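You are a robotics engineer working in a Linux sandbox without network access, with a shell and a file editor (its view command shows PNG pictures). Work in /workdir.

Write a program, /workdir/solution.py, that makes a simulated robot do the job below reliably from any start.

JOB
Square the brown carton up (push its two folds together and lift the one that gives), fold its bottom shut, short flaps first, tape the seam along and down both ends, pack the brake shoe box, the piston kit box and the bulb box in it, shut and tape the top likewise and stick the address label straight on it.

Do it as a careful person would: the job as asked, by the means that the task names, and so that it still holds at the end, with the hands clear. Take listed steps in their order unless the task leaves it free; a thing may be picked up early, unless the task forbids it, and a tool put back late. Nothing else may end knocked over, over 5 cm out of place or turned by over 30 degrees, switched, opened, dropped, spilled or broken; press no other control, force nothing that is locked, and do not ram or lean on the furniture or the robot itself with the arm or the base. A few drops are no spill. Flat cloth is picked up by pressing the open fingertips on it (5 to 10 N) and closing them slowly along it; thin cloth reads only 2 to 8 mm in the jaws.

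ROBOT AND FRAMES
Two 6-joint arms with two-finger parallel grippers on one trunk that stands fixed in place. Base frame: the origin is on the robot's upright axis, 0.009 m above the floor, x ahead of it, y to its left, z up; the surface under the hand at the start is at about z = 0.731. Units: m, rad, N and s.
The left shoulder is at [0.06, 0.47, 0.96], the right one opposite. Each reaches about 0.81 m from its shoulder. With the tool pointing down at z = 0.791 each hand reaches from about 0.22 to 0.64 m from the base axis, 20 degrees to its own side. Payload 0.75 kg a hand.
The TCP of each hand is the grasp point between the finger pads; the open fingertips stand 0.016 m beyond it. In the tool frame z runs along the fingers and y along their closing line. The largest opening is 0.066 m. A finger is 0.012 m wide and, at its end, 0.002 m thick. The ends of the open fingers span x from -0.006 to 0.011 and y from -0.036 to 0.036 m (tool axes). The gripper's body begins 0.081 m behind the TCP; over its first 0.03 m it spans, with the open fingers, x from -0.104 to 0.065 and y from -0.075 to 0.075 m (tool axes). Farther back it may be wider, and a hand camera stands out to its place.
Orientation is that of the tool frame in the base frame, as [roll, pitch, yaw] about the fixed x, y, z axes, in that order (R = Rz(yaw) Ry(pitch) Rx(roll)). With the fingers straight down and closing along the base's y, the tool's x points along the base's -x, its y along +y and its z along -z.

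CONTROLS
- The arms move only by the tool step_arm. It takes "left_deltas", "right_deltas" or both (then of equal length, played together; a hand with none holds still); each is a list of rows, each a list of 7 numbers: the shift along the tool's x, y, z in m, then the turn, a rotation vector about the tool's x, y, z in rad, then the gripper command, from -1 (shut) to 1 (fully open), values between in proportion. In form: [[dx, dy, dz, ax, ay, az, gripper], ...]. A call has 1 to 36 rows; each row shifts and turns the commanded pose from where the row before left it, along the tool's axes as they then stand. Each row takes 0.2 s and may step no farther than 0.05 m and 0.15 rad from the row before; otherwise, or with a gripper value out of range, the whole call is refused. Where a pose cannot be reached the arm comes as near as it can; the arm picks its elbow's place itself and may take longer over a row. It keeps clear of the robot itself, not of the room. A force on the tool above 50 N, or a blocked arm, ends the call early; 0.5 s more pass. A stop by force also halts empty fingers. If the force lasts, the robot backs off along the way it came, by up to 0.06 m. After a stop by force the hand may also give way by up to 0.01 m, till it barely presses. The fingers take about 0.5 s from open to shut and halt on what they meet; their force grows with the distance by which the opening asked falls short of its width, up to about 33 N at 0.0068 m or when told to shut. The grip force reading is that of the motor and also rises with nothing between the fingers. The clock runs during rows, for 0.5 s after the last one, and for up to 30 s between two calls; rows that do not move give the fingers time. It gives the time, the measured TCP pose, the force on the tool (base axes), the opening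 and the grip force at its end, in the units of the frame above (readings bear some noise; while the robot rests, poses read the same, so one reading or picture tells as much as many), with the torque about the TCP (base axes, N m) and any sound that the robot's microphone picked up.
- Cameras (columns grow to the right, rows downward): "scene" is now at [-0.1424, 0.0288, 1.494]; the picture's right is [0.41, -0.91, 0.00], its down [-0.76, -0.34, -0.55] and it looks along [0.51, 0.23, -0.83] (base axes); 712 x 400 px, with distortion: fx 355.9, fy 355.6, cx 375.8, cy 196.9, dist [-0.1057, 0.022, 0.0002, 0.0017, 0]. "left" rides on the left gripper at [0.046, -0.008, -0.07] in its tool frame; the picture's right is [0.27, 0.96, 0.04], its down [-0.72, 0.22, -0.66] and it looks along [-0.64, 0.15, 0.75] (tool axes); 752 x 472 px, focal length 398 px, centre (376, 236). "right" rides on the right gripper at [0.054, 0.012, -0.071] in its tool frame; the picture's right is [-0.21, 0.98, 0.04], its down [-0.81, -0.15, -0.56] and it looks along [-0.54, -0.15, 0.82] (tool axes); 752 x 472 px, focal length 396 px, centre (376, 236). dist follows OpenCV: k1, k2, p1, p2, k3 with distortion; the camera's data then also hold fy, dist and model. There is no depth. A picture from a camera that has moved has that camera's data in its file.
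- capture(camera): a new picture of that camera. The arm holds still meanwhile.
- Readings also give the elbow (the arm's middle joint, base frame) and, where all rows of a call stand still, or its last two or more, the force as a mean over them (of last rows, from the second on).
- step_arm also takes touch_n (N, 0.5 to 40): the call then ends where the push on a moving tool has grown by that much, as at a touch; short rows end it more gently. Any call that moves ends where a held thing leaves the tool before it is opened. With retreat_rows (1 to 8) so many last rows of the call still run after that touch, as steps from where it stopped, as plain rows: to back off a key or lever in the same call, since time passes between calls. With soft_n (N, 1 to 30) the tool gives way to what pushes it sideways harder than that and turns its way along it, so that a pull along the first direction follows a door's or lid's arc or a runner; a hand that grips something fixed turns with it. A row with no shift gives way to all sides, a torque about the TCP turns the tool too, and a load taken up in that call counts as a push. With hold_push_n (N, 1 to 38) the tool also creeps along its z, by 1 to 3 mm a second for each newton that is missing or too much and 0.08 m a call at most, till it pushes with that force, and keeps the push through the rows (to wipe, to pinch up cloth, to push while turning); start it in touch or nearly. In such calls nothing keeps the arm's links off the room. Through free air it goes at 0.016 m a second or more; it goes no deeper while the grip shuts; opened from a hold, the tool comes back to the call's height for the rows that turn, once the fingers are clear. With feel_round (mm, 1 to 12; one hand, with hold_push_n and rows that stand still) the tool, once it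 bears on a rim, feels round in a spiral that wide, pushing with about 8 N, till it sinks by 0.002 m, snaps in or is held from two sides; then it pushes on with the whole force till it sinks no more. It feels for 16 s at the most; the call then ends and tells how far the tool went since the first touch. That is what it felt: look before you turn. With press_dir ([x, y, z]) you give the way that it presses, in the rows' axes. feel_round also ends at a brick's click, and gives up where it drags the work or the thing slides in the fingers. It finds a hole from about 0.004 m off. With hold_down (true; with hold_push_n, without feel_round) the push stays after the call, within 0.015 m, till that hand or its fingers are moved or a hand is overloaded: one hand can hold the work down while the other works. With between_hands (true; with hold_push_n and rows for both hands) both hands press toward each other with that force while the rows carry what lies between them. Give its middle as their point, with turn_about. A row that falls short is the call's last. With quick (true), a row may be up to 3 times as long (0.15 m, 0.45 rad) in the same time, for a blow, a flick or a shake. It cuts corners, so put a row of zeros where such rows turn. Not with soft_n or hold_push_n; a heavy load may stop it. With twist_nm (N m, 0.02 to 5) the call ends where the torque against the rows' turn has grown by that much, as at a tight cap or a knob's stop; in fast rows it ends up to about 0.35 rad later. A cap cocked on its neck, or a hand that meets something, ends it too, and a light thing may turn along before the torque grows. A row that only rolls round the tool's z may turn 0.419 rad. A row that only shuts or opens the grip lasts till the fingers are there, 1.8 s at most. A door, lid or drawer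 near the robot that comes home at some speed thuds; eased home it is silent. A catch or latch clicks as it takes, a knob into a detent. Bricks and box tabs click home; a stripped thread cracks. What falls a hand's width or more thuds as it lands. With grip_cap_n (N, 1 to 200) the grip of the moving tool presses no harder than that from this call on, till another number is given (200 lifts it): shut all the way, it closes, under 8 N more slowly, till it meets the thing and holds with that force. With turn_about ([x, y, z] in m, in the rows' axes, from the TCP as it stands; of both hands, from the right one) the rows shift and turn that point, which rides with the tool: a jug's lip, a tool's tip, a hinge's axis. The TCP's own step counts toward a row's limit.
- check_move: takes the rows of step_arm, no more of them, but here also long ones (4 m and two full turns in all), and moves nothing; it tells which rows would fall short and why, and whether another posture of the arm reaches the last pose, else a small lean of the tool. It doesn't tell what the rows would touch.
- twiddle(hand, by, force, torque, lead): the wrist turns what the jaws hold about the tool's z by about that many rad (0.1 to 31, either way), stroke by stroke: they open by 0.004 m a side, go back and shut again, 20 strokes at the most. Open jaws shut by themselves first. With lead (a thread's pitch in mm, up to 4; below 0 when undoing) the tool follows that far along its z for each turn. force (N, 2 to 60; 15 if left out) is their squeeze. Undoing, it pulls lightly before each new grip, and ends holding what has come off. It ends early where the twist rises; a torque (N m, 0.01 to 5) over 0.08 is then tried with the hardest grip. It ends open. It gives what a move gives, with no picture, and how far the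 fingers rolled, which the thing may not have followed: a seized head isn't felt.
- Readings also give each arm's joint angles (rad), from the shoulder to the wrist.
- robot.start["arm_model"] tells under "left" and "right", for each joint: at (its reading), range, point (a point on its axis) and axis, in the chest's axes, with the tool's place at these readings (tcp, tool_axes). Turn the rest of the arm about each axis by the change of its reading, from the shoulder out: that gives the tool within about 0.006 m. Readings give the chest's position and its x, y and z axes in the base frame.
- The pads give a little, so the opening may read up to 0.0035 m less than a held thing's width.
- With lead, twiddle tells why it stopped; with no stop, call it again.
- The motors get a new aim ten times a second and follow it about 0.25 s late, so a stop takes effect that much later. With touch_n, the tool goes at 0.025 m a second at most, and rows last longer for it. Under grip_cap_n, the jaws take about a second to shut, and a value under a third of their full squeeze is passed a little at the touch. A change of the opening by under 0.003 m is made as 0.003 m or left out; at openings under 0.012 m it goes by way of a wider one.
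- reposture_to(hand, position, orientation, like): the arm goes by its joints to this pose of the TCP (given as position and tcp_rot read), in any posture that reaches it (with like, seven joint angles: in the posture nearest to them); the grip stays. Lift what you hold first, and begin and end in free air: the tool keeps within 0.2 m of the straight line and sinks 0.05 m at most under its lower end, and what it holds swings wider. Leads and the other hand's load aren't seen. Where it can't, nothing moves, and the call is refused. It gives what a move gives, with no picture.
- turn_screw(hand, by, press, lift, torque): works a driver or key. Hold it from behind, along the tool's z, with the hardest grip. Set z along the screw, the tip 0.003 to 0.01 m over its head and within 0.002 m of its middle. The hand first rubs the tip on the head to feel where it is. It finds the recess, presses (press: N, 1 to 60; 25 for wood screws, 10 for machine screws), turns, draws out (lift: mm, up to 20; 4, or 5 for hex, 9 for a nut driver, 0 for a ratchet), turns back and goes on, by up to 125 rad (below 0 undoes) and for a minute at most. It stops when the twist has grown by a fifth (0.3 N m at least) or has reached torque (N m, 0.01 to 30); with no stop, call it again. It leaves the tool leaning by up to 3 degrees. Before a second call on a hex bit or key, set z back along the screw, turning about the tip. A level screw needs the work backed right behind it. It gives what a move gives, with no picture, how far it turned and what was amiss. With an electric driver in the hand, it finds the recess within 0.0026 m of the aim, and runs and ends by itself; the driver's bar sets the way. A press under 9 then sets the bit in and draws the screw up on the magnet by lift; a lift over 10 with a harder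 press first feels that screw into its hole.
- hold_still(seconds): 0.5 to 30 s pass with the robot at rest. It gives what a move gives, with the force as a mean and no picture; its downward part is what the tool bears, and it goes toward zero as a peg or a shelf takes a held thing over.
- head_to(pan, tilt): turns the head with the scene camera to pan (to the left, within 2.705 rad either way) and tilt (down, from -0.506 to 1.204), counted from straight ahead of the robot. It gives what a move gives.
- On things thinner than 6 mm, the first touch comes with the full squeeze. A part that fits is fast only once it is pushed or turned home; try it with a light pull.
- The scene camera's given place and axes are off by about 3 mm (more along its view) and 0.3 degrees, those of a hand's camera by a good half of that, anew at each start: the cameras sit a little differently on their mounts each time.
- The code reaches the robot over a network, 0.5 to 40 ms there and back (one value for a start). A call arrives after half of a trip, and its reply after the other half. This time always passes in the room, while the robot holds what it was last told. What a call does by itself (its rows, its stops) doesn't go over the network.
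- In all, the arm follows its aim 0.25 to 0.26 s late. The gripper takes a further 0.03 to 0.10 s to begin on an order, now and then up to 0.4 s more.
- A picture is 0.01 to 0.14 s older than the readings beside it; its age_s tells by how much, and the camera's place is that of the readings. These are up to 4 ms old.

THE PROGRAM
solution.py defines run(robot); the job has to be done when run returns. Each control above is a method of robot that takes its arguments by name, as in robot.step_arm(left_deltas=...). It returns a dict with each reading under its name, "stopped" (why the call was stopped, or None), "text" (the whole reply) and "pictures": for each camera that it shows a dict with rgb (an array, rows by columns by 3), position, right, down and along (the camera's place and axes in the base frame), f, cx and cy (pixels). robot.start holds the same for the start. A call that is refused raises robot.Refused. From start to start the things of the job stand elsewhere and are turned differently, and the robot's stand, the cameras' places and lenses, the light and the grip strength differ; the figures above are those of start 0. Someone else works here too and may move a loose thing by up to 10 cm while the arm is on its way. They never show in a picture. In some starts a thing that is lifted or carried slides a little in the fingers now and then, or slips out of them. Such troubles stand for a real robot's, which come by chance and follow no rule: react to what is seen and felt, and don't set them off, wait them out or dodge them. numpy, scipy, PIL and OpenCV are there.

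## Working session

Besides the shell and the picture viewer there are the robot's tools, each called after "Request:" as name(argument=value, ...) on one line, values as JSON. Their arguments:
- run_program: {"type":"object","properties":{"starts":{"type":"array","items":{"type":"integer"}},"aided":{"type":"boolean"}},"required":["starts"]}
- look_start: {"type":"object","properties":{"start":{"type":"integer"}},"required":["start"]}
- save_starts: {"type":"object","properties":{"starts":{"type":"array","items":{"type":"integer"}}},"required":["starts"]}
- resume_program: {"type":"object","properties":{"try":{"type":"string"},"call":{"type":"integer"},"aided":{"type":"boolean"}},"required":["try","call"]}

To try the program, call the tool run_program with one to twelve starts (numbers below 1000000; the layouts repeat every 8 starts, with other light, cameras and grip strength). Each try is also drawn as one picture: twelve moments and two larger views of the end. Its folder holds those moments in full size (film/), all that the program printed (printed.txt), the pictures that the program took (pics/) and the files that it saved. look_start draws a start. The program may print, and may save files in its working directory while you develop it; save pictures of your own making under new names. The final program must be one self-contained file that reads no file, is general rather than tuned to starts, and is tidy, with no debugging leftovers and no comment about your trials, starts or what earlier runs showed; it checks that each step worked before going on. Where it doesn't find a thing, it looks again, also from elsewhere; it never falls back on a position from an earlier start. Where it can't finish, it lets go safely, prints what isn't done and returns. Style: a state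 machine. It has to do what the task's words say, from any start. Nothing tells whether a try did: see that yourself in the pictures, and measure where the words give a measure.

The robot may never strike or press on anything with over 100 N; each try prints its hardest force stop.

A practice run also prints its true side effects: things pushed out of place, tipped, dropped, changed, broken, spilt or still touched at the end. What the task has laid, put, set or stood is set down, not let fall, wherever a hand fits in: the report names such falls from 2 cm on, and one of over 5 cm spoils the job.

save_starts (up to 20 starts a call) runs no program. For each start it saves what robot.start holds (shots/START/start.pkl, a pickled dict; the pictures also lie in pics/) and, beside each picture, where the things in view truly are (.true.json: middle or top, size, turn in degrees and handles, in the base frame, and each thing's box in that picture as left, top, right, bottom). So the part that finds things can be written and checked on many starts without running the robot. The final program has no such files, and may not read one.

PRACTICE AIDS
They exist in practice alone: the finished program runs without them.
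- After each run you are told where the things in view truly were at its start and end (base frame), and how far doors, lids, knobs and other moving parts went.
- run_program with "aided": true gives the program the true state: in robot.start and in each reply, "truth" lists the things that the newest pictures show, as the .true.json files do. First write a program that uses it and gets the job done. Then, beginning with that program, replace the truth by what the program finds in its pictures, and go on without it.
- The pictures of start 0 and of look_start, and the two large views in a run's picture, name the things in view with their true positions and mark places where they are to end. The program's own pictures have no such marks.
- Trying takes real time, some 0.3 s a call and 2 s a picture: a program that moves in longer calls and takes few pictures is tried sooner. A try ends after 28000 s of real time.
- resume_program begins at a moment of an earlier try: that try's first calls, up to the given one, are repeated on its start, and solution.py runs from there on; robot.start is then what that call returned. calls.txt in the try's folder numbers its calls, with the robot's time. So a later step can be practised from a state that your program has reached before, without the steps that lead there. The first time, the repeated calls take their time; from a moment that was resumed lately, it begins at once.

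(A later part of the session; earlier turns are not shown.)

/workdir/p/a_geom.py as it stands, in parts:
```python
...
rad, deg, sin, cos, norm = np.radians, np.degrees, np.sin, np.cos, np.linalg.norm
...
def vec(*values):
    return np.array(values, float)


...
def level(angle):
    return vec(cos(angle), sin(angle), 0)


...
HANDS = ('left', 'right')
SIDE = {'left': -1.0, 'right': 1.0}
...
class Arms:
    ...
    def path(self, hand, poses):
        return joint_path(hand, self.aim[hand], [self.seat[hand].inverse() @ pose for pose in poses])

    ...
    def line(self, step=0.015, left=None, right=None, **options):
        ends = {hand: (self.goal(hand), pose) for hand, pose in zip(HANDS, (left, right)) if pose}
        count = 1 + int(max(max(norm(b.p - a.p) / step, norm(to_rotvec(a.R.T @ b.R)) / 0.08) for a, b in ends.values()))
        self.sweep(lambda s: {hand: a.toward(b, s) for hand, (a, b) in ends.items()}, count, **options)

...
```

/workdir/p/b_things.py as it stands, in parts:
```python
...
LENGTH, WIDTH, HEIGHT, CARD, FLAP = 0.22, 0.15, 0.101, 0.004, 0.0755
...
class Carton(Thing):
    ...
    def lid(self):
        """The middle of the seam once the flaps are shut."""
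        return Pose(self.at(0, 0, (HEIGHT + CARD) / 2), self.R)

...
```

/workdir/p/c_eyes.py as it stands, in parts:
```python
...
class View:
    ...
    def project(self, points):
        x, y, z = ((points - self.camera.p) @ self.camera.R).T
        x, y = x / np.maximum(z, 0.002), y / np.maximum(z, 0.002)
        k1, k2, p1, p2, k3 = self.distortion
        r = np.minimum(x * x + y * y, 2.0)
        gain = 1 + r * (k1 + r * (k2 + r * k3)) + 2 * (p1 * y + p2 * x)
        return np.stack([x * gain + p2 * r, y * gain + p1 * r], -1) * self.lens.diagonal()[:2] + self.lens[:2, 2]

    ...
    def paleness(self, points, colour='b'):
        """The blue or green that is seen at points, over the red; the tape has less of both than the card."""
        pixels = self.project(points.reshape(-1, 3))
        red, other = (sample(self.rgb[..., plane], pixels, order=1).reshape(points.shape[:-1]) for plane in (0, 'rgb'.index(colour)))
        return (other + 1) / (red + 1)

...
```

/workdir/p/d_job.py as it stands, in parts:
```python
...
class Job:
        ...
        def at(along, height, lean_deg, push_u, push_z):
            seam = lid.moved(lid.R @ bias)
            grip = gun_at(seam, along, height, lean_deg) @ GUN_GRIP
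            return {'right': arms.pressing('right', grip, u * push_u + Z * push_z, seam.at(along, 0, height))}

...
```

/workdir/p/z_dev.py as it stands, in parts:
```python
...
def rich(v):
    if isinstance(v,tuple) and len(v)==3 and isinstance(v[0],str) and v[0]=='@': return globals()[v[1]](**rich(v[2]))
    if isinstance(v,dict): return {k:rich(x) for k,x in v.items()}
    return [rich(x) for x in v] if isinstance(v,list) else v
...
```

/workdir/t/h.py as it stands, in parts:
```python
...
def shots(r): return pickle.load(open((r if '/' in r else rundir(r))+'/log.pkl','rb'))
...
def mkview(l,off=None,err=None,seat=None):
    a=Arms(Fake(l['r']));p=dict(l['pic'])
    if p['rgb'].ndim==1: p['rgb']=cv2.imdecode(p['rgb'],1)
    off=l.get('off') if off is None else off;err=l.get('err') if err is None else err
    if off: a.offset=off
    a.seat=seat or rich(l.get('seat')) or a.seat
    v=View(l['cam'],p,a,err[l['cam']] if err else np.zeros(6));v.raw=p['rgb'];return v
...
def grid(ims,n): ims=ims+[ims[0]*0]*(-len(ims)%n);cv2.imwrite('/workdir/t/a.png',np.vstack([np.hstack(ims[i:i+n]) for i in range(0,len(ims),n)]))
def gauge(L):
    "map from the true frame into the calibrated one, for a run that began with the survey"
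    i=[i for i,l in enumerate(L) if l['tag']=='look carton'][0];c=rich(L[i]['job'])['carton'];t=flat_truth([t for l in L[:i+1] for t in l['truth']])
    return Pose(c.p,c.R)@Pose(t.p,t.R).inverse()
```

```bash
cd /workdir && sed -n '/    def square(self)/,/    def take_gun/p' solution.py; sed -n '/    def tip_over/,/    def check_place/p' solution.py
```

```text
    def square(self):
        """Pushes the folds together, lifts the right one and takes it well past upright, since the card springs back."""
        arms, carton, blocks = self.arms, self.look(), self.blocks()
        u, foot = carton.R[:, 0], carton.wall(NEAR).at(0, -CARD / 2, 0)
        start = 2.7 if carton.shape[0] < rad(10) else deg(carton.shape[0])
        sliding = max(28, start), 78

        def at_fold(hand, along, height, tilt_deg, aside, gap):
            outward = SIDE[hand] * u
            spot = foot + outward * LENGTH / 2 + u * along + np.cross(Z, u) * aside + Z * height
            return fingertips(spot, axes(dipped(-outward, 90 - tilt_deg), outward), gap, x=-0.004)

        spans = {hand: max(FOLD_SPANS, key=lambda span: min(0.003, room(hand, at_fold(hand, along, 0.008, 22, *span), blocks)))
                 for hand, along in zip(HANDS, (-0.005, WIDTH + 0.005))}
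        first_tilt = max(range(18, 33, 2),
                         key=lambda tilt_deg: min(0.018, spare_reach('left', at_fold('left', 0, 0, tilt_deg, *spans['left']))))

        def left(angle_deg, slide, off=0.0, up=0.0):
            along = np.interp(angle_deg, sliding, [-0.005, slide])
            height = np.interp(angle_deg, [18, 28, 50, 100], [0.003, 0.01, 0.017, 0.022])
            tilt_deg = np.interp(angle_deg, [18, 40, 65, 102], [first_tilt, max(30, first_tilt), 37, 57])
            return at_fold('left', along - off, height + up, tilt_deg, *spans['left'])

        def right(angle_deg, slide, off=0.0, up=0.0):
            along, height = WIDTH * level(rad(angle_deg))[:2] + 0.002 * level(rad(angle_deg / 2))[:2]
            along += np.interp(angle_deg, sliding, [-0.008, slide])
            height += np.interp(angle_deg, [10, 40], [self.fold_height, CARD])
            tilt_deg = np.interp(angle_deg, [60, 90, 105, 135], [25, 10, 0, -12]) - np.interp(off, [0, 0.011], [0, 5])
            return at_fold('right', along + off, height + up, tilt_deg, *spans['right'])

        def margin(slide):
            return min(0.005, room('left', left(78, slide), []), room('left', left(102, slide, 0.012), blocks),
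                       room('right', right(135, slide), []))

        slide = max([*np.arange(0.06, 0.151, 0.01), 0.04, 0.02, 0], key=margin)

        def opened(angle_deg, share=1.0, hands=HANDS, behind=0.0):
            angle = rad(angle_deg)
            push = share * np.interp(angle_deg, [12, 24, 50], [20, 10, 7])
            force = -u * (push * cos(angle) + 1.5 * sin(angle)) - Z * push * sin(angle)
            brace = -u * (force @ u) - Z * np.interp(angle_deg, [15, 26], [5 + 6 * share, 0])
            poses = {'left': (left(angle_deg, slide), brace), 'right': (right(angle_deg, slide - behind), force)}
            return {hand: arms.pressing(hand, *poses[hand]) for hand in hands}

        arms.swing(left=[left(start, 0, 0, 0.08), left(102, slide)], right=right(start, 0, 0.011, 0.07))
        self.eyes.confirm(carton)
        arms.line(0.01, left(start, 0), right(start, 0, 0.011), rest=2)
        arms.line(0.005, **opened(start, 0, ['left']))
        self.other_stances = [carton.varied(vec(*u * slide, 0, angle - carton.shape[0], 0, 0, 0, 0, 0)) for angle in rad([25, 50, 83])]
        up = 0
        for off in (0.008, 0.005, 0.002, -0.001, -0.003):
            up += 0.6 * (right(start, 0).p - arms.pose('right').p)[2]
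            arms.line(0.005, right=right(start, 0, off, up))
        arms.sweep(lambda s: opened(start, s), 10)
        for angle_deg in (start + 12, start + 24):
            arms.sweep(lambda s: opened(angle_deg - 12 * (1 - s)), 7)
            given = (arms.pose('left').p - left(angle_deg, slide).p - arms.pose('right').p + right(angle_deg, slide).p) @ u
            if not -0.0045 < given < 0.011:
                self.fold_height -= 0.001 * np.sign(given)
                raise Trouble('the fingers have slipped off a fold' if given > 0 else 'the carton has come up flat')
        arms.sweep(lambda s: opened(np.interp(s, [0, 1], [start + 24, 80])), 25)
        behind = (left(80, slide).p - arms.pose('left').p) @ u
        arms.sweep(lambda s: opened(80 + 22 * s, behind=behind * s), 12)
        arms.line(0.004, left(102, slide, 0.012))
        arms.line(0.01, left(102, slide, 0.03, 0.06))
        arms.line(0.025, left(40, slide, 0.17, 0.2))
        arms.sweep(lambda s: opened(102 + 34 * s, hands=['right'], behind=behind), 16)
        arms.sweep(lambda s: {'right': right(136 - 30 * s, slide - behind, 0, 0.035 * s)}, 14, rest=4)
        arms.line(0.025, right=right(60, slide, 0, 0.12))
        arms.swing(**PARK)
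        require(self.look().shape[0] > rad(60), 'the carton has sprung back')
        return 'check_square'

    def check_square(self):
        if self.look().shape[0] < rad(60):
            return 'square'
        self.steps_done, self.other_stances = 1, []
        return 'stand'

    def stand(self):
        self.carry(STAND_PLACE, (0, 13, 13, 0.033), (-90, -8, -13, 0.012), self.work_needs)
        return 'true_up'

    def true_up(self):
        """Squeezes the ends square, as the short flaps jam in a tube that is a few degrees out."""
        arms, carton = self.arms, self.look()

        def hands(clearance, up=0.0):
            poses = clamp(carton.at(0, 0, 0.01 + up), heading(carton.R[:, 0]), 0, (10, 10), clearance, WIDE)
            return {hand: replace(pose, R=turn(Z, rad(2)) @ pose.R) for hand, pose in poses.items()}

        arms.swing(**hands(0.04, 0.1))
        arms.line(**hands(0.015))
        arms.line(0.003, **hands(0))
        arms.line(0.003, **{hand: arms.pressing(hand, pose, -SIDE[hand] * carton.R[:, 0] * 8) for hand, pose in hands(0).items()}, rest=3)
        arms.line(0.003, **hands(0))
        arms.line(0.005, **hands(0.02))
        arms.line(**hands(0.04, 0.1))
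        arms.swing(**PARK)
        self.carton = replace(carton, shape=vec(np.pi / 2, *carton.shape[1:]))
        return 'fold_short'

    def work_needs(self, carton):
        carton = carton if self.upright else carton.varied(FOLDING_DRIFT)
        holding = [steady(carton.lid(), 0.03), on_far_flap(carton, 90, 0, 0.052, 0)]
        turning = [] if self.upright else [clamp(carton.at(0, -0.035, 0.015), heading(carton.R[:, 0]), 75, (12, 12), 0.015)['left']]
        taping = gun_at(carton.lid(), -0.125, -0.025, 72).moved(Y * (GUN_SPARE - 0.015)) @ GUN_GRIP
        return [('left', pose) for pose in holding + turning] + [('right', taping), ('right', gun_beside(carton, 1, 0.055, 0.03))]

    def free_place(self, carton, place, needs):
        """The carton set down as near to a place as leaves room for it and for the hands' poses that needs() lists."""
        blocks = self.blocks()
        wish, play = np.array(place).T
        foot = np.min(carton.corners()[:, 2])
        carton = carton.varied(vec(*wish[:2] - carton.p[:2], self.table.p[2] - foot, wish[2] - heading(carton.R[:, 0])))

        def merit(change):
            moved = carton.varied(change)
            hull, = moved.blocks()
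            margins = [min(distance(hull, block), distance(block, hull)) - 0.02 * (place is PACK_PLACE) for block in blocks]
            margins.append((moved.p - self.table.p) @ self.table.R[:, 0] - 0.025)
            margins += [room(hand, pose, blocks) for hand, pose in needs(moved)]
            return -np.sum(np.exp(np.array(margins) / -0.006)) - 50 * norm(change * (1, 1, 1, 0.15)) ** 2

        steps = np.linspace(-1, 1, 7)
        return carton.varied(max((np.insert(play * (x, y, yaw), 2, 0) for x in steps for y in steps for yaw in steps[::3]), key=merit))

    def carry(self, place, first, last, needs=lambda carton: []):
        """Takes the carton between both hands and sets it down near a place, rolled as the hands roll.

        first and last hold the hands' roll, their two dips and the grip's height over the carton's middle."""
        arms, carton = self.arms, self.look()
        if self.other_stances and carton.R[2] @ self.other_stances[0].R[2] > 0.9:
            first, last = SHIFTING
        quarter = turn(carton.R[:, 0], rad(last[0] - first[0]))
        lever = Z * first[3] + quarter[2] * last[3]
        corners = carton.corners() - carton.p - lever
        goal = self.free_place(replace(carton, R=quarter @ carton.R), place, lambda moved: [
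            *needs(moved), *clamp(moved.at(*carton.R.T @ lever), heading(moved.R[:, 0]), last[0], last[1:3], 0.01).items()])

        def hands(s, clearance, lift=0.0, squeeze=0):
            middle, yaw, roll, *dips = mix(*[(end.at(*carton.R.T @ lever), heading(end.R[:, 0]), *grip[:3])
                                             for end, grip in ((carton, first), (goal, last))], s)
            middle[2] = self.table.p[2] + lift - np.min(corners @ turn(carton.R[:, 0], rad(roll - first[0]))[2])
            poses = clamp(middle, yaw, roll, np.add(dips, np.interp(lift, [0.03, 0.1], [0, 13]) * cos(rad(roll))), clearance)
            return {hand: arms.pressing(hand, pose, squeeze * (Z / 10 - SIDE[hand] * level(yaw))) if squeeze else pose
                    for hand, pose in poses.items()}

        if heading(carton.R[:, 0]) > rad(-60) and (room('right', hands(0, 0.04, 0.1)['right'], []) < -0.006
                                                   or room('left', arms.as_read('left', hands(0, 0.012)['left']), []) < 0.002):
            self.turn_away()
            return self.carry(place, first, last, needs)
        arms.swing(**{hand: [hands(0, 0.04, 0.1)[hand], hands(0.5, 0)[hand], hands(1, 0)[hand]] for hand in HANDS})
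        self.eyes.confirm(carton)
        self.other_stances = [goal]
        arms.line(**hands(0, 0.014, 0.04))
        arms.line(**hands(0, 0.012))
        arms.line(0.004, **hands(0, 0))
        arms.line(0.003, **hands(0, 0, 0, SQUEEZE), rest=2)
        arms.line(0.006, **hands(0, 0, 0.022, SQUEEZE))
        arms.sweep(lambda s: hands(s, 0, 0.022, SQUEEZE), 24)
        arms.line(0.005, **hands(1, 0, 0, SQUEEZE))
        arms.line(0.004, **hands(1, 0))
        arms.line(0.005, **hands(1, 0.015, 0.002))
        arms.line(**hands(1, 0.03, 0.14))
        arms.swing(**PARK)
        require(self.look().R[2] @ goal.R[2] > 0.9, 'the carton has not turned over')
        require(self.carton.near(goal, 0.02, 7), 'the carton has not come to its place')
        self.other_stances, self.set_at = [], goal

    def turn_away(self):
        """Pushes the carton's left end away, since the hands cannot get at both ends while it points at the robot."""
        arms, carton = self.arms, self.carton
        u, yaw = carton.R[:, 0], heading(carton.R[:, 0])
        start = fingertips(carton.p - u * 0.09 - np.cross(Z, u) * 0.1 + Z * 0.015, axes(dipped(level(yaw + rad(30)), 55), -Z), 0)
        arms.swing(left=start.back(0.1))
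        arms.line(0.01, left=start)
        arms.line(0.004, left=start.moved(np.cross(Z, u) * 0.06))
        arms.line(left=start.back(0.1))
        arms.swing(left=PARK['left'])
        require(heading(self.look().R[:, 0]) < yaw - rad(3), 'the carton has not turned')

    def fold_short(self):
        """The fingers' backs bear down on the flaps' edges, since a level push would buckle the tube; the flaps spring back by half."""
        arms, carton = self.arms, self.look()
        u, w = carton.R[:, 0], carton.R[:, 1]

        def push(angle_deg, force=0.0, off=0.0):
            dip_deg, twist_deg, skew_deg = (np.interp(angle_deg, [0, 30, 65, 100, 130], keys)
                                            for keys in ([0, 21, 34, 45, 68], [0, 0, 30, 48, 42], [10, 12, 14, 10, 0]))
            poses = {}
            for hand, side, inward in (('left', LEFT, turn(Z, -rad(skew_deg)) @ u), ('right', RIGHT, -u)):
                R = axes(dipped(inward, dip_deg), dipped(inward, dip_deg - 90) * np.tan(rad(twist_deg)) - w)
                pose = on_edge(carton.flap(side, rad(angle_deg)), R).moved(Z * off)
                poses[hand] = arms.pressing(hand, pose, dipped(inward, dip_deg + 69) * force)
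            return poses

        stops = (0, 30, 65, 100, 122 if self.upright else 130, 60)
        arms.swing(**{hand: [push(angle_deg, 0, 0.05 * (angle_deg == 0))[hand] for angle_deg in stops] for hand in HANDS})
        self.eyes.confirm(carton)
        arms.line(**push(0, 0, 0.012))
        arms.line(0.004, **push(0, 1.5))
        for a, b in zip(stops, stops[1:]):
            arms.sweep(lambda s: push(a + (b - a) * s, 2.5) if b > a else push(a + (b - a) * s, 0, 0.012 * s), 11)
            require(max(norm(arms.lag(hand)) for hand in HANDS) < 0.024, 'a short flap is jammed')
        arms.line(**push(30, 0, 0.06))
        arms.swing(**PARK)
        self.carton = carton.folded(0, 65, 0, 65)
        return 'fold_far'

    def fold_far(self):
        arms, carton = self.arms, self.look()
        lid, start = carton.lid(), carton.flap_deg(FAR)
        u, w = carton.R[:, 0], carton.R[:, 1]

        def hold(up):
            spot = lid.at(-0.052 - 0.15 * min(up, 0.06), 0.012, up - 0.016)
            return fingertips(spot, turn(u, rad(14)) @ axes(dipped(-u, 67), -w), WIDE, y=0.035)

        def roll(a, b):
            arms.sweep(lambda s: {'left': pinch(carton, 'left', FAR, a + (b - a) * s)}, 1 + int(abs(b - a) / 4))

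        grip = pinch(carton, 'left', FAR, start, 0.04)
        arms.swing(left=[grip.back(0.08).moved(Z * 0.03), grip, pinch(carton, 'left', FAR, 80)], right=hold(0.14))
        arms.line(left=grip.back(0.05))
        arms.line(left=grip, right=hold(0.06 if start < 25 else 0.14))
        require(0.002 < arms.jaws('left', 0, 15) < 0.007, 'the jaws have missed the far flap')
        if start < 25:
            arms.line(0.005, right=hold(0))
        roll(start, 44)
        arms.line(0.01, right=hold(0.14))
        roll(44, 78)
        arms.swing(right=PARK['right'])
        roll(78, 60)
        self.carton = carton.folded(carton.flap_deg(NEAR), 87, 58, 87)
        return 'fold_near'

    def fold_near(self):
        """A finger's back bears down on the flap's edge, so that the carton neither slides nor tips; then the far flap is let go."""
        arms, carton = self.arms, self.look()
        u, w = carton.R[:, 0], carton.R[:, 1]

        def push(angle_deg, share=0.0, off=0.0):
            R = axes(dipped(w, np.interp(angle_deg, [0, 25, 90], [0, 21, 33])), -u)
            force = w * np.interp(angle_deg, [0, 25], [2, 0]) - Z * np.interp(angle_deg, [20, 45, 90], [7, 5.5, 5])
            return arms.pressing('right', on_edge(carton.flap(NEAR, rad(angle_deg)), R).moved(Z * off), force * share)

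        arms.swing(right=[push(0, 0, 0.05), push(45), push(90)])
        arms.line(right=push(0, 0, 0.012))
        arms.line(0.004, right=push(0, 1))
        for a in (0, 45):
            arms.sweep(lambda s: {'right': push(a + 45 * s, 1)}, 14)
            require(norm(arms.pose('right').p - push(a + 45).p) < 0.016, 'the near flap is jammed')
        arms.sweep(lambda s: {'right': push(90 - 45 * s, 0, 0.015 * s)}, 9)
        arms.line(right=push(30, 0, 0.05))
        held, crease = arms.goal('left'), carton.flap(FAR, 0).p
        arms.sweep(lambda s: {'left': nudge(vec(0, 0, 0, *u * rad(-22 * s)), crease) @ held}, 6)
        arms.jaws('left', 0.03)
        arms.line(left=arms.goal('left').back(0.07))
        arms.line(left=arms.goal('left').moved(Z * 0.06))
        self.carton = carton.folded(*CREASED)
        return 'hold_flaps'

    def hold_flaps(self):
        """Both long flaps are pressed shut at once; the left hand then spreads its fingers over the seam, which frees the right."""
        arms, carton = self.arms, self.look()

        def push(s, force, off=0.0):
            angles = np.interp(s, [0, 0.9], [CREASED[NEAR] - 4, 90]), np.interp(s, [0, 1], [CREASED[FAR] - 4, 90])
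            poses = on_near_flap(carton, angles[0], off), on_far_flap(carton, angles[1], off)
            return {hand: arms.pressing(hand, pose, carton.flap(side, rad(angle)).R[:, 1] * force)
                    for hand, side, angle, pose in zip(HANDS[::-1], (NEAR, FAR), angles, poses)}

        arms.swing(**{hand: [push(0, 0, 0.012)[hand].back(0.06), push(1, 0)[hand]] for hand in HANDS})
        arms.line(**push(0, 0, 0.012))
        arms.line(0.005, **push(0, 1))
        arms.sweep(lambda s: push(s, 1.5 + 3.5 * s), 13)
        arms.line(0.004, right=push(1, 9)['right'])
        require(all(self.rests_on(*item) for item in push(1, 0).items()), 'the long flaps have not come down on the short ones')
        self.carton = carton.folded(90, 90, 90, 90)
        require(self.look().near(carton, 0.015, 7), 'the carton has slid away under the hands')
        carton = self.carton
        spread = on_far_flap(carton, 90, 0, 0.052, 0)
        arms.sweep(lambda s: {'left': arms.pressing('left', on_far_flap(carton, 90, 0, spread.gap * s), -Z * 5)}, 8)
        arms.line(0.004, left=arms.pressing('left', spread, -Z * 14))
        require(self.rests_on('left', spread), 'the long flaps are not held shut')
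        arms.line(0.01, right=arms.pose('right').back(0.05).moved(carton.R[:, 0] * 0.02))
        arms.swing(right=arms.aim['right'] - vec(0.6, 0.1, 0, 0, 0, 0))
        arms.swing(right=PARK['right'])
        return 'take_gun'

    def take_gun(self):
    def tip_over(self):
        self.carry(REST_PLACE, (75, 12, 12, 0.015), (-15, 12, 12, 0.03),
                   lambda carton: clamp(carton.at(0, -0.036, -0.026), heading(carton.R[:, 0]), 80, (12, 12), 0.01).items())
        return 'set_upright'

    def set_upright(self):
        def needs(carton):
            carton = replace(carton, R=carton.R * (1, -1, -1))
            return [('left', box_slot(carton, -1, self.boxes[0], height)) for height in (0.075, CROSSING)]

        self.carry(PACK_PLACE, (80, 12, 12, 0.036), (-10, 13, 13, 0.026), needs)
        self.carton = Carton(self.carton.p, self.carton.R * (1, -1, -1), vec(np.pi - self.carton.shape[0], 0, 0, 0, 0, np.pi / 2))
        self.upright = True
        return 'pick_box'

    def pick_box(self):
        """Takes the nearest box; one that cannot be taken as it must be held in the carton is first brought closer."""
        arms, carton = self.arms, self.carton
        self.boxes = sorted((self.eyes.follow(box, masks=carton.solids()) for box in self.boxes), key=lambda box: box.p[0])
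        box = self.boxes[0]
        margin, manner, packable = best_box_grip(box, self.blocks(but=box) + carton.blocks())
        self.box_tries[box.name] += 1
        require(self.box_tries[box.name] < 9, f'the {box.name} cannot be taken')
        if margin < -0.002:
            return 'free_box'
        grip = box_grip(box, *manner)
        arms.swing(left=[grip.back(0.1) @ nudge(vec(0, 0, 0, 0, rad(11), 0), -Z * HAND), grip])
        box = self.boxes[0] = self.eyes.confirm(box, 'left', 0.02)
        grip = box_grip(box, *manner)
        arms.line(0.012, left=grip.back(0.035), rest=3)
        require(abs((self.eyes.confirm(box, 'left', 0.02).p - box.p) @ box.R[:, 1]) < 0.007, f'the {box.name} has moved')
        arms.line(0.01, left=grip, rest=2)
        require(norm(arms.lag('left')) < 0.009, 'the fingers have come down on something')
        require(-0.009 < arms.jaws('left', 0, 4) - box.size[1] < (0.009 if packable else 0.013), f'the jaws have missed the {box.name}')
        arms.jaws('left', 0, BOXES[box.name].squeeze)
        self.taken_at = grip
        if not packable:
            return 'fetch_box'
        arms.line(0.008, left=arms.goal('left').back(0.03).moved(Z * 0.04))
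        return 'place_box'

    def free_box(self):
        """Pushes a box out along its length, since the jaws cannot get round it where it is."""
        arms, box = self.arms, self.boxes[0]
        blocks = self.blocks(but=box) + self.carton.blocks()

        def pushed(by):
            return box.varied(vec(*box.R[:, 0] * by, 0))

        goals = {by: min(self.slide_room(box, pushed(by)), best_box_grip(pushed(by), blocks)[0] + 0.004)
                 for by in (0.05, -0.05, 0.08, -0.08, 0.12, -0.12)}

        def merit(by, *manner):
            start, end = (behind_box(pushed(shift), np.sign(by), *manner) for shift in (0, by))
            return goals[by] + min(0.008, room('left', start, blocks + box.blocks()), room('left', end, blocks))

        by, *manner = max(product(goals, (0, 0.3, -0.3), (0, 20, -20, 40, -40), (75, 60, 45, 35)), key=lambda option: merit(*option))
        start = behind_box(self.inspect('left', box, 0.2), np.sign(by), *manner)
        arms.swing(left=start.back(0.09))
        arms.line(0.01, left=start)
        require(norm(arms.lag('left')) < 0.009, 'the fingers have come down on something')
        arms.line(0.005, left=start.moved(box.R[:, 0] * (by + 0.01 * np.sign(by))))
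        arms.line(0.01, left=arms.goal('left').back(0.09))
        arms.swing(left=PARK['left'])
        self.boxes[0] = self.eyes.follow(pushed(by), masks=self.carton.solids())
        require(not self.boxes[0].near(box, 0.015, 15), f'the {box.name} has not come free')
        return 'pick_box'

    def fetch_box(self):
        """Slides the held box to the nearest free spot at which it can be taken for packing."""
        arms, box = self.arms, self.boxes[0]
        blocks = self.blocks(but=box) + self.carton.blocks()

        def merit(goal):
            margin = min(0.01, self.slide_room(box, goal), room('left', box_grip(goal, 1, 0, *box.hold), blocks))
            return margin - 0.01 * norm(goal.p - box.p)

        goal = max((box.varied(vec(x, y, 0, 0)) for x in np.arange(-0.24, 0.01, 0.03) for y in np.arange(-0.06, 0.13, 0.03)), key=merit)
        arms.line(0.008, left=arms.goal('left').moved(goal.p - box.p + Z * 0.002))
        arms.jaws('left', WIDE)
        self.boxes[0], self.taken_at = goal, None
        arms.line(0.01, left=arms.goal('left').back(0.09))
        arms.swing(left=PARK['left'])
        return 'pick_box'

    def place_box(self):
        arms, carton, box = self.arms, self.look(), self.boxes[0]
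        slot = (0, -1, 1)[len(self.boxes) - 1]
        outside = box_slot(carton, slot, box, CROSSING).moved(carton.R @ vec(-0.22, 0.05, 0))

        def move(a, b, count, rest=1):
            arms.sweep(lambda s: {'left': box_slot(carton, slot, box, a + (b - a) * s)}, count, rest)

        def check(most_lag):
            require(abs(arms.width('left') - box.size[1]) < 0.009, f'the {box.name} has slipped')
            require(norm(arms.lag('left')) < most_lag, f'the {box.name} has caught on something')
            self.eyes.confirm(carton)

        arms.swing(left=outside)
        arms.line(left=box_slot(carton, slot, box, CROSSING))
        check(0.014)
        move(CROSSING, 0.04, 16)
        check(0.014)
        move(0.04, 0, 8, 3)
        check(0.022)
        arms.jaws('left', arms.width('left') + 0.009)
        self.taken_at = None
        move(0, CROSSING, 18)
        arms.line(left=outside)
        arms.swing(left=PARK['left'])
        return 'check_box'

    def check_box(self):
        if shows_inside(self.eyes.view(), self.look(), self.boxes[0]):
            del self.boxes[0]
        if self.boxes:
            return 'pick_box'
        self.steps_done = 3
        return 'shift'

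    def shift(self):
        """Brings the carton to where both hands can fold and tape it."""
        self.carry(WORK_PLACE if self.upright else STAND_PLACE, *SHIFTING, self.work_needs)
        return self.next_fold()

    def next_fold(self):
        if min(self.carton.flap_deg(LEFT), self.carton.flap_deg(RIGHT)) < 45:
            return 'fold_short' if self.upright else 'true_up'
        return 'fold_far' if self.carton.flap_deg(NEAR) < 30 else 'hold_flaps'

    def check_place(self):
```

```bash
cd /workdir; python3 - <<'E'
import cv2
im=cv2.imread('/workdir/runs/166_start96/film/11_1404s.png');print(im.shape)
c=im[15:160,355:580]
cv2.imwrite('/workdir/t/a.png',cv2.resize(c,None,fx=5,fy=5,interpolation=cv2.INTER_CUBIC))
E
```

```text
(400, 640, 3)
```

View /workdir/t/a.png

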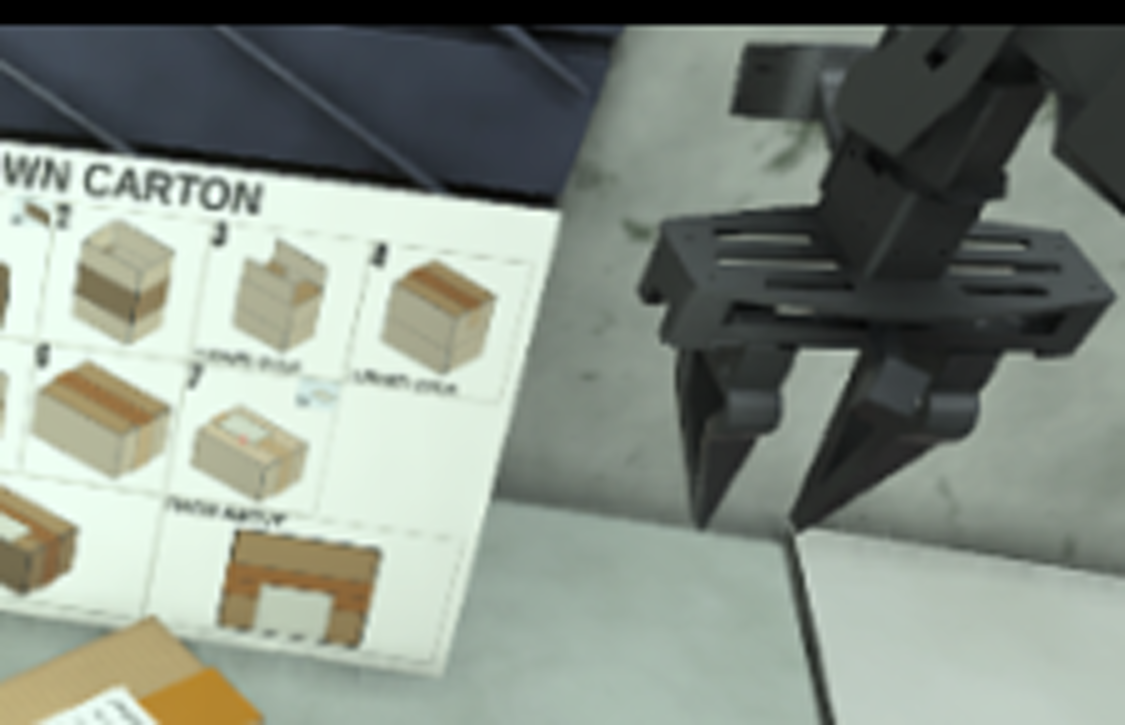

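```bash
cd /workdir; grep -h "laid" runs/16[456]_*/log.txt runs/149*/log.txt | awk '{printf "%s %.1f | ",$2,$3}'; python3 - <<'E'
import sys;sys.path.insert(0,'/workdir/t')
from h import *
best=[]
for r in ['166_start88','166_start89','166_start91','166_start92','166_start94']:
    L=shots(r);t=[t for x in L for t in (x['truth'] or []) if t['name']=='carton leaflet']
    if not t: continue
    c=vec(*t[0]['centre'])
    for i,l in enumerate(L):
        if l['cam']=='scene': continue
        p=l['pic'];d=c-vec(*p['position']);a=d@vec(*p['along'])/norm(d)
        if a>0.75: best.append((round(norm(d),2),round(a,2),r,i,l['tag']))
print();print(sorted(best)[:12])
names={t['name'] for x in L for t in (x['truth'] or [])};print(names)
print([t for x in L[-1:] for t in x['truth'] if 'label' in t['name']])
E
```

```text
-2,-1,0 -0.1 | -2,-1,0 0.3 | -4,2,0 0.2 | -4,0,0 0.2 | -4,1,0 -0.1 | 0,0,0 0.1 | -1,-1,0 -0.4 | -4,0,0 0.0 | 0,-3,0 -0.0 | -2,0,0 -0.1 | -5,2,0 0.1 | -5,-1,0 0.7 | -4,0,0 0.1 | -2,0,0 0.2 | -2,-1,0 0.4 | -2,0,0 -0.4 | -3,-2,0 -0.4 | -1,0,0 0.1 | -6,1,0 0.8 | -4,0,0 0.2 | -3,1,0 0.2 | -3,0,0 -0.3 | -2,0,0 -0.8 | -3,-2,0 -0.0 | -2,-2,0 0.8 | -3,0,0 0.1 | -6,0,0 -0.3 | 1,-6,0 0.2 | -3,0,0 -0.2 | -1,-1,0 -0.2 | -2,-1,0 -0.2 | -2,-1,0 -0.0 | 
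[(np.float64(0.34), np.float64(0.76), '166_start88', 114, 'check_tape'), (np.float64(0.37), np.float64(0.81), '166_start92', 122, 'check_tape'), (np.float64(0.38), np.float64(0.76), '166_start88', 53, 'check_tape'), (np.float64(0.38), np.float64(0.78), '166_start89', 45, 'tape'), (np.float64(0.38), np.float64(0.78), '166_start89', 46, 'tape'), (np.float64(0.38), np.float64(0.78), '166_start89', 47, 'tape'), (np.float64(0.38), np.float64(0.78), '166_start89', 48, 'tape'), (np.float64(0.38), np.float64(0.78), '166_start89', 49, 'tape'), (np.float64(0.38), np.float64(0.78), '166_start89', 50, 'tape'), (np.float64(0.38), np.float64(0.81), '166_start92', 53, 'check_tape'), (np.float64(0.41), np.float64(0.92), '166_start89', 116, 'check_tape'), (np.float64(0.42), np.float64(0.9), '166_start88', 104, 'tape')]
{'brown carton front bottom flap', 'brown carton back bottom flap', 'brown carton', 'bulb box', 'brown carton right bottom flap', 'carton leaflet', 'brown carton back wall', 'red tape gun', 'brown carton front top flap', 'label feeder', 'piston kit box', 'brown carton back top flap', 'brake shoe box', 'brown carton right top flap', 'brown carton left bottom flap', 'brown carton left wall', 'brown carton right wall', 'address label', 'brown carton inside', 'folded pink t-shirt', 'brown carton left top flap'}
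[{'name': 'address label', 'centre': [0.414, -0.113, 0.84], 'size': [0.076, 0.114, 0.0], 'yaw': -148.0, 'tilt': 0, 'foot_top_z': [0.84, 0.84]}]
```

```bash
cd /workdir && python3 - <<'E'
import sys;sys.path.insert(0,'/workdir/t')
from h import *
ims=[]
for r,i in [('166_start89',116),('166_start88',104),('166_start92',122),('166_start89',47)]:
    L=shots(r);t=[t for x in L for t in (x['truth'] or []) if t['name']=='carton leaflet'][0];print(t)
    v=mkview(L[i]);G=gauge(L)
    c=G.at(*t['centre']);u=level(rad(t['yaw']));n=np.cross(Z,u)
    up=Z*cos(rad(20))+n*sin(rad(20))
    xs,ys=np.meshgrid(np.linspace(-.2,.2,700),np.linspace(.15,-.15,525))
    P=c+xs[...,None]*u+ys[...,None]*up
    px=v.project(P.reshape(-1,3)).reshape(525,700,2).astype(np.float32)
    ims.append(cv2.remap(v.raw[...,::-1].copy(),px[...,0],px[...,1],cv2.INTER_CUBIC))
grid(ims,2)
E
```

```text
{'name': 'carton leaflet', 'centre': [0.689, -0.02, 0.881], 'size': [0.42, 0.193, 0.265], 'yaw': -89.0, 'tilt': 0, 'foot_top_z': [0.748, 1.014]}
{'name': 'carton leaflet', 'centre': [0.722, -0.213, 0.864], 'size': [0.42, 0.193, 0.265], 'yaw': -102.0, 'tilt': 0, 'foot_top_z': [0.731, 0.996]}
{'name': 'carton leaflet', 'centre': [0.744, -0.191, 0.878], 'size': [0.42, 0.193, 0.265], 'yaw': -105.0, 'tilt': 0, 'foot_top_z': [0.745, 1.011]}
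{'name': 'carton leaflet', 'centre': [0.689, -0.02, 0.881], 'size': [0.42, 0.193, 0.265], 'yaw': -89.0, 'tilt': 0, 'foot_top_z': [0.748, 1.014]}
```

View /workdir/t/a.png

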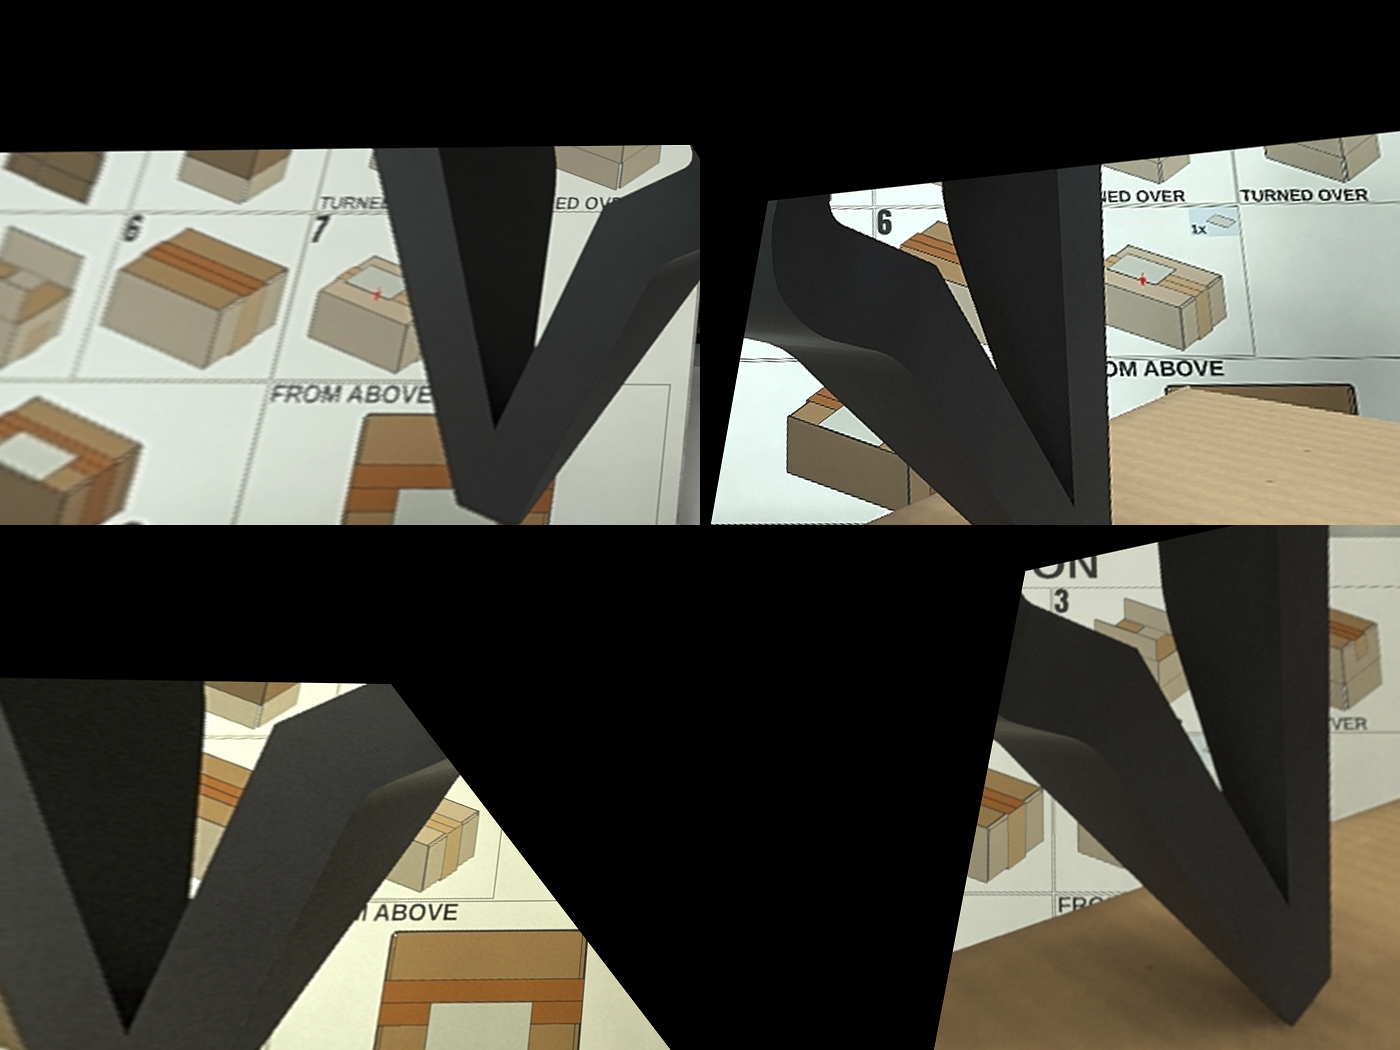

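```bash
cd /workdir; cat > t/te.py <<'E'
import sys;sys.path.insert(0,'/workdir/t')
from h import *
from multiprocessing import Pool
def one(r):
    L=shots(r);out=[];ims=[]
    for l in L:
        if l['tag']=='check_tape' and l['cam'] in HANDS:
            J=rich(l['job']);lid=J['carton'].lid();v=mkview(l);e=lid.at(SIDE[l['cam']]*(LENGTH/2+CARD),0,0)
            d=np.arange(6,100)/1000;line=e-np.outer(d,Z)
            pal=v.paleness(line[:,None]+np.outer(np.linspace(-.05,.05,21),lid.R[:,1]),'g')
            sh=np.median(pal[:,8:13],axis=1)/np.median(pal[:,np.r_[:3,-3:0]])<0.94
            k=np.flatnonzero(~sh);a=k[0] if len(k) else len(sh)-1;k2=np.flatnonzero(sh[a:])
            out.append(f"{'BT'[J['upright']]}{l['cam'][0]}{d[a]*1000:.0f}"+(f"-{d[a+k2[0]]*1000:.0f}" if len(k) and len(k2) else ''))
    return r.split('/')[-1].ljust(14)+' '.join(x.ljust(8) for x in out)
if __name__=='__main__':
    print('\n'.join(Pool(4).map(one,[d for a in sys.argv[1:] for d in sorted(glob.glob(f'/workdir/runs/{a}*'))])))
E
python3 t/te.py 164 166 149
```

```text
164_start76   Bl60     Br62     Tl99     Tr99    
164_start77   Bl58     Br58     Tl99     Tr99    
164_start78   Bl57     Br61     Tl99     Tr99    
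164_start79   Bl57     Br60     Tl99     Tr99    
164_start80   Bl60     Br60     Tl21-44  Tr99     Tl40-44  Tr99    
164_start81   Bl61     Br59     Tl99     Tr99    
164_start82   Bl59     Br60     Tl6-39   Tr99     Tl99     Tr99    
164_start83   Bl59     Br59     Tl99     Tr40-44 
164_start84   Bl60     Br59     Tl99     Tr99    
164_start85   Bl54     Br58     Tl99     Tr99    
164_start86   Bl58     Br60     Tl99     Tr99    
164_start87   Bl57     Br62     Tl99     Tr42-46 
166_start88   Bl58     Br60     Tl99     Tr99    
166_start89   Bl61     Br60     Tl99     Tr99    
166_start90   Bl60     Br61     Tl99     Tr99    
166_start91   Bl60     Br61     Tl99     Tr99    
166_start92   Bl60     Br60     Tl99     Tr99    
166_start93   Bl59     Br57     Tl99     Tr99    
166_start94   Bl54     Br60     Tl99     Tr99    
166_start95   Bl58     Br59     Tl99     Tr99    
166_start96   Bl58     Br60     Tl6-43   Tr99     Tl99     Tr99    
166_start97   Bl61     Br40     Tl99     Tr41-64 
166_start98   Bl59     Br59     Tl99     Tr39-44 
166_start99   Bl60     Br60     Tl41-45  Tr99    
149_start101  Bl58     Br58     Tl99     Tr99    
149_start112  Bl58     Br59     Tl99     Tr99    
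149_start51   Bl58     Br62     Tl39-43  Tr99    
149_start52   Bl61     Br60     Tl99     Tr99    
149_start64   Bl59     Br58     Tl99     Tr99    
149_start65   Bl60     Br60     Tl99     Tr99    
149_start66   Bl60     Br59     Tl99     Tr99    
149_start67   Bl60     Br42     Tl99     Tr62-66 
```

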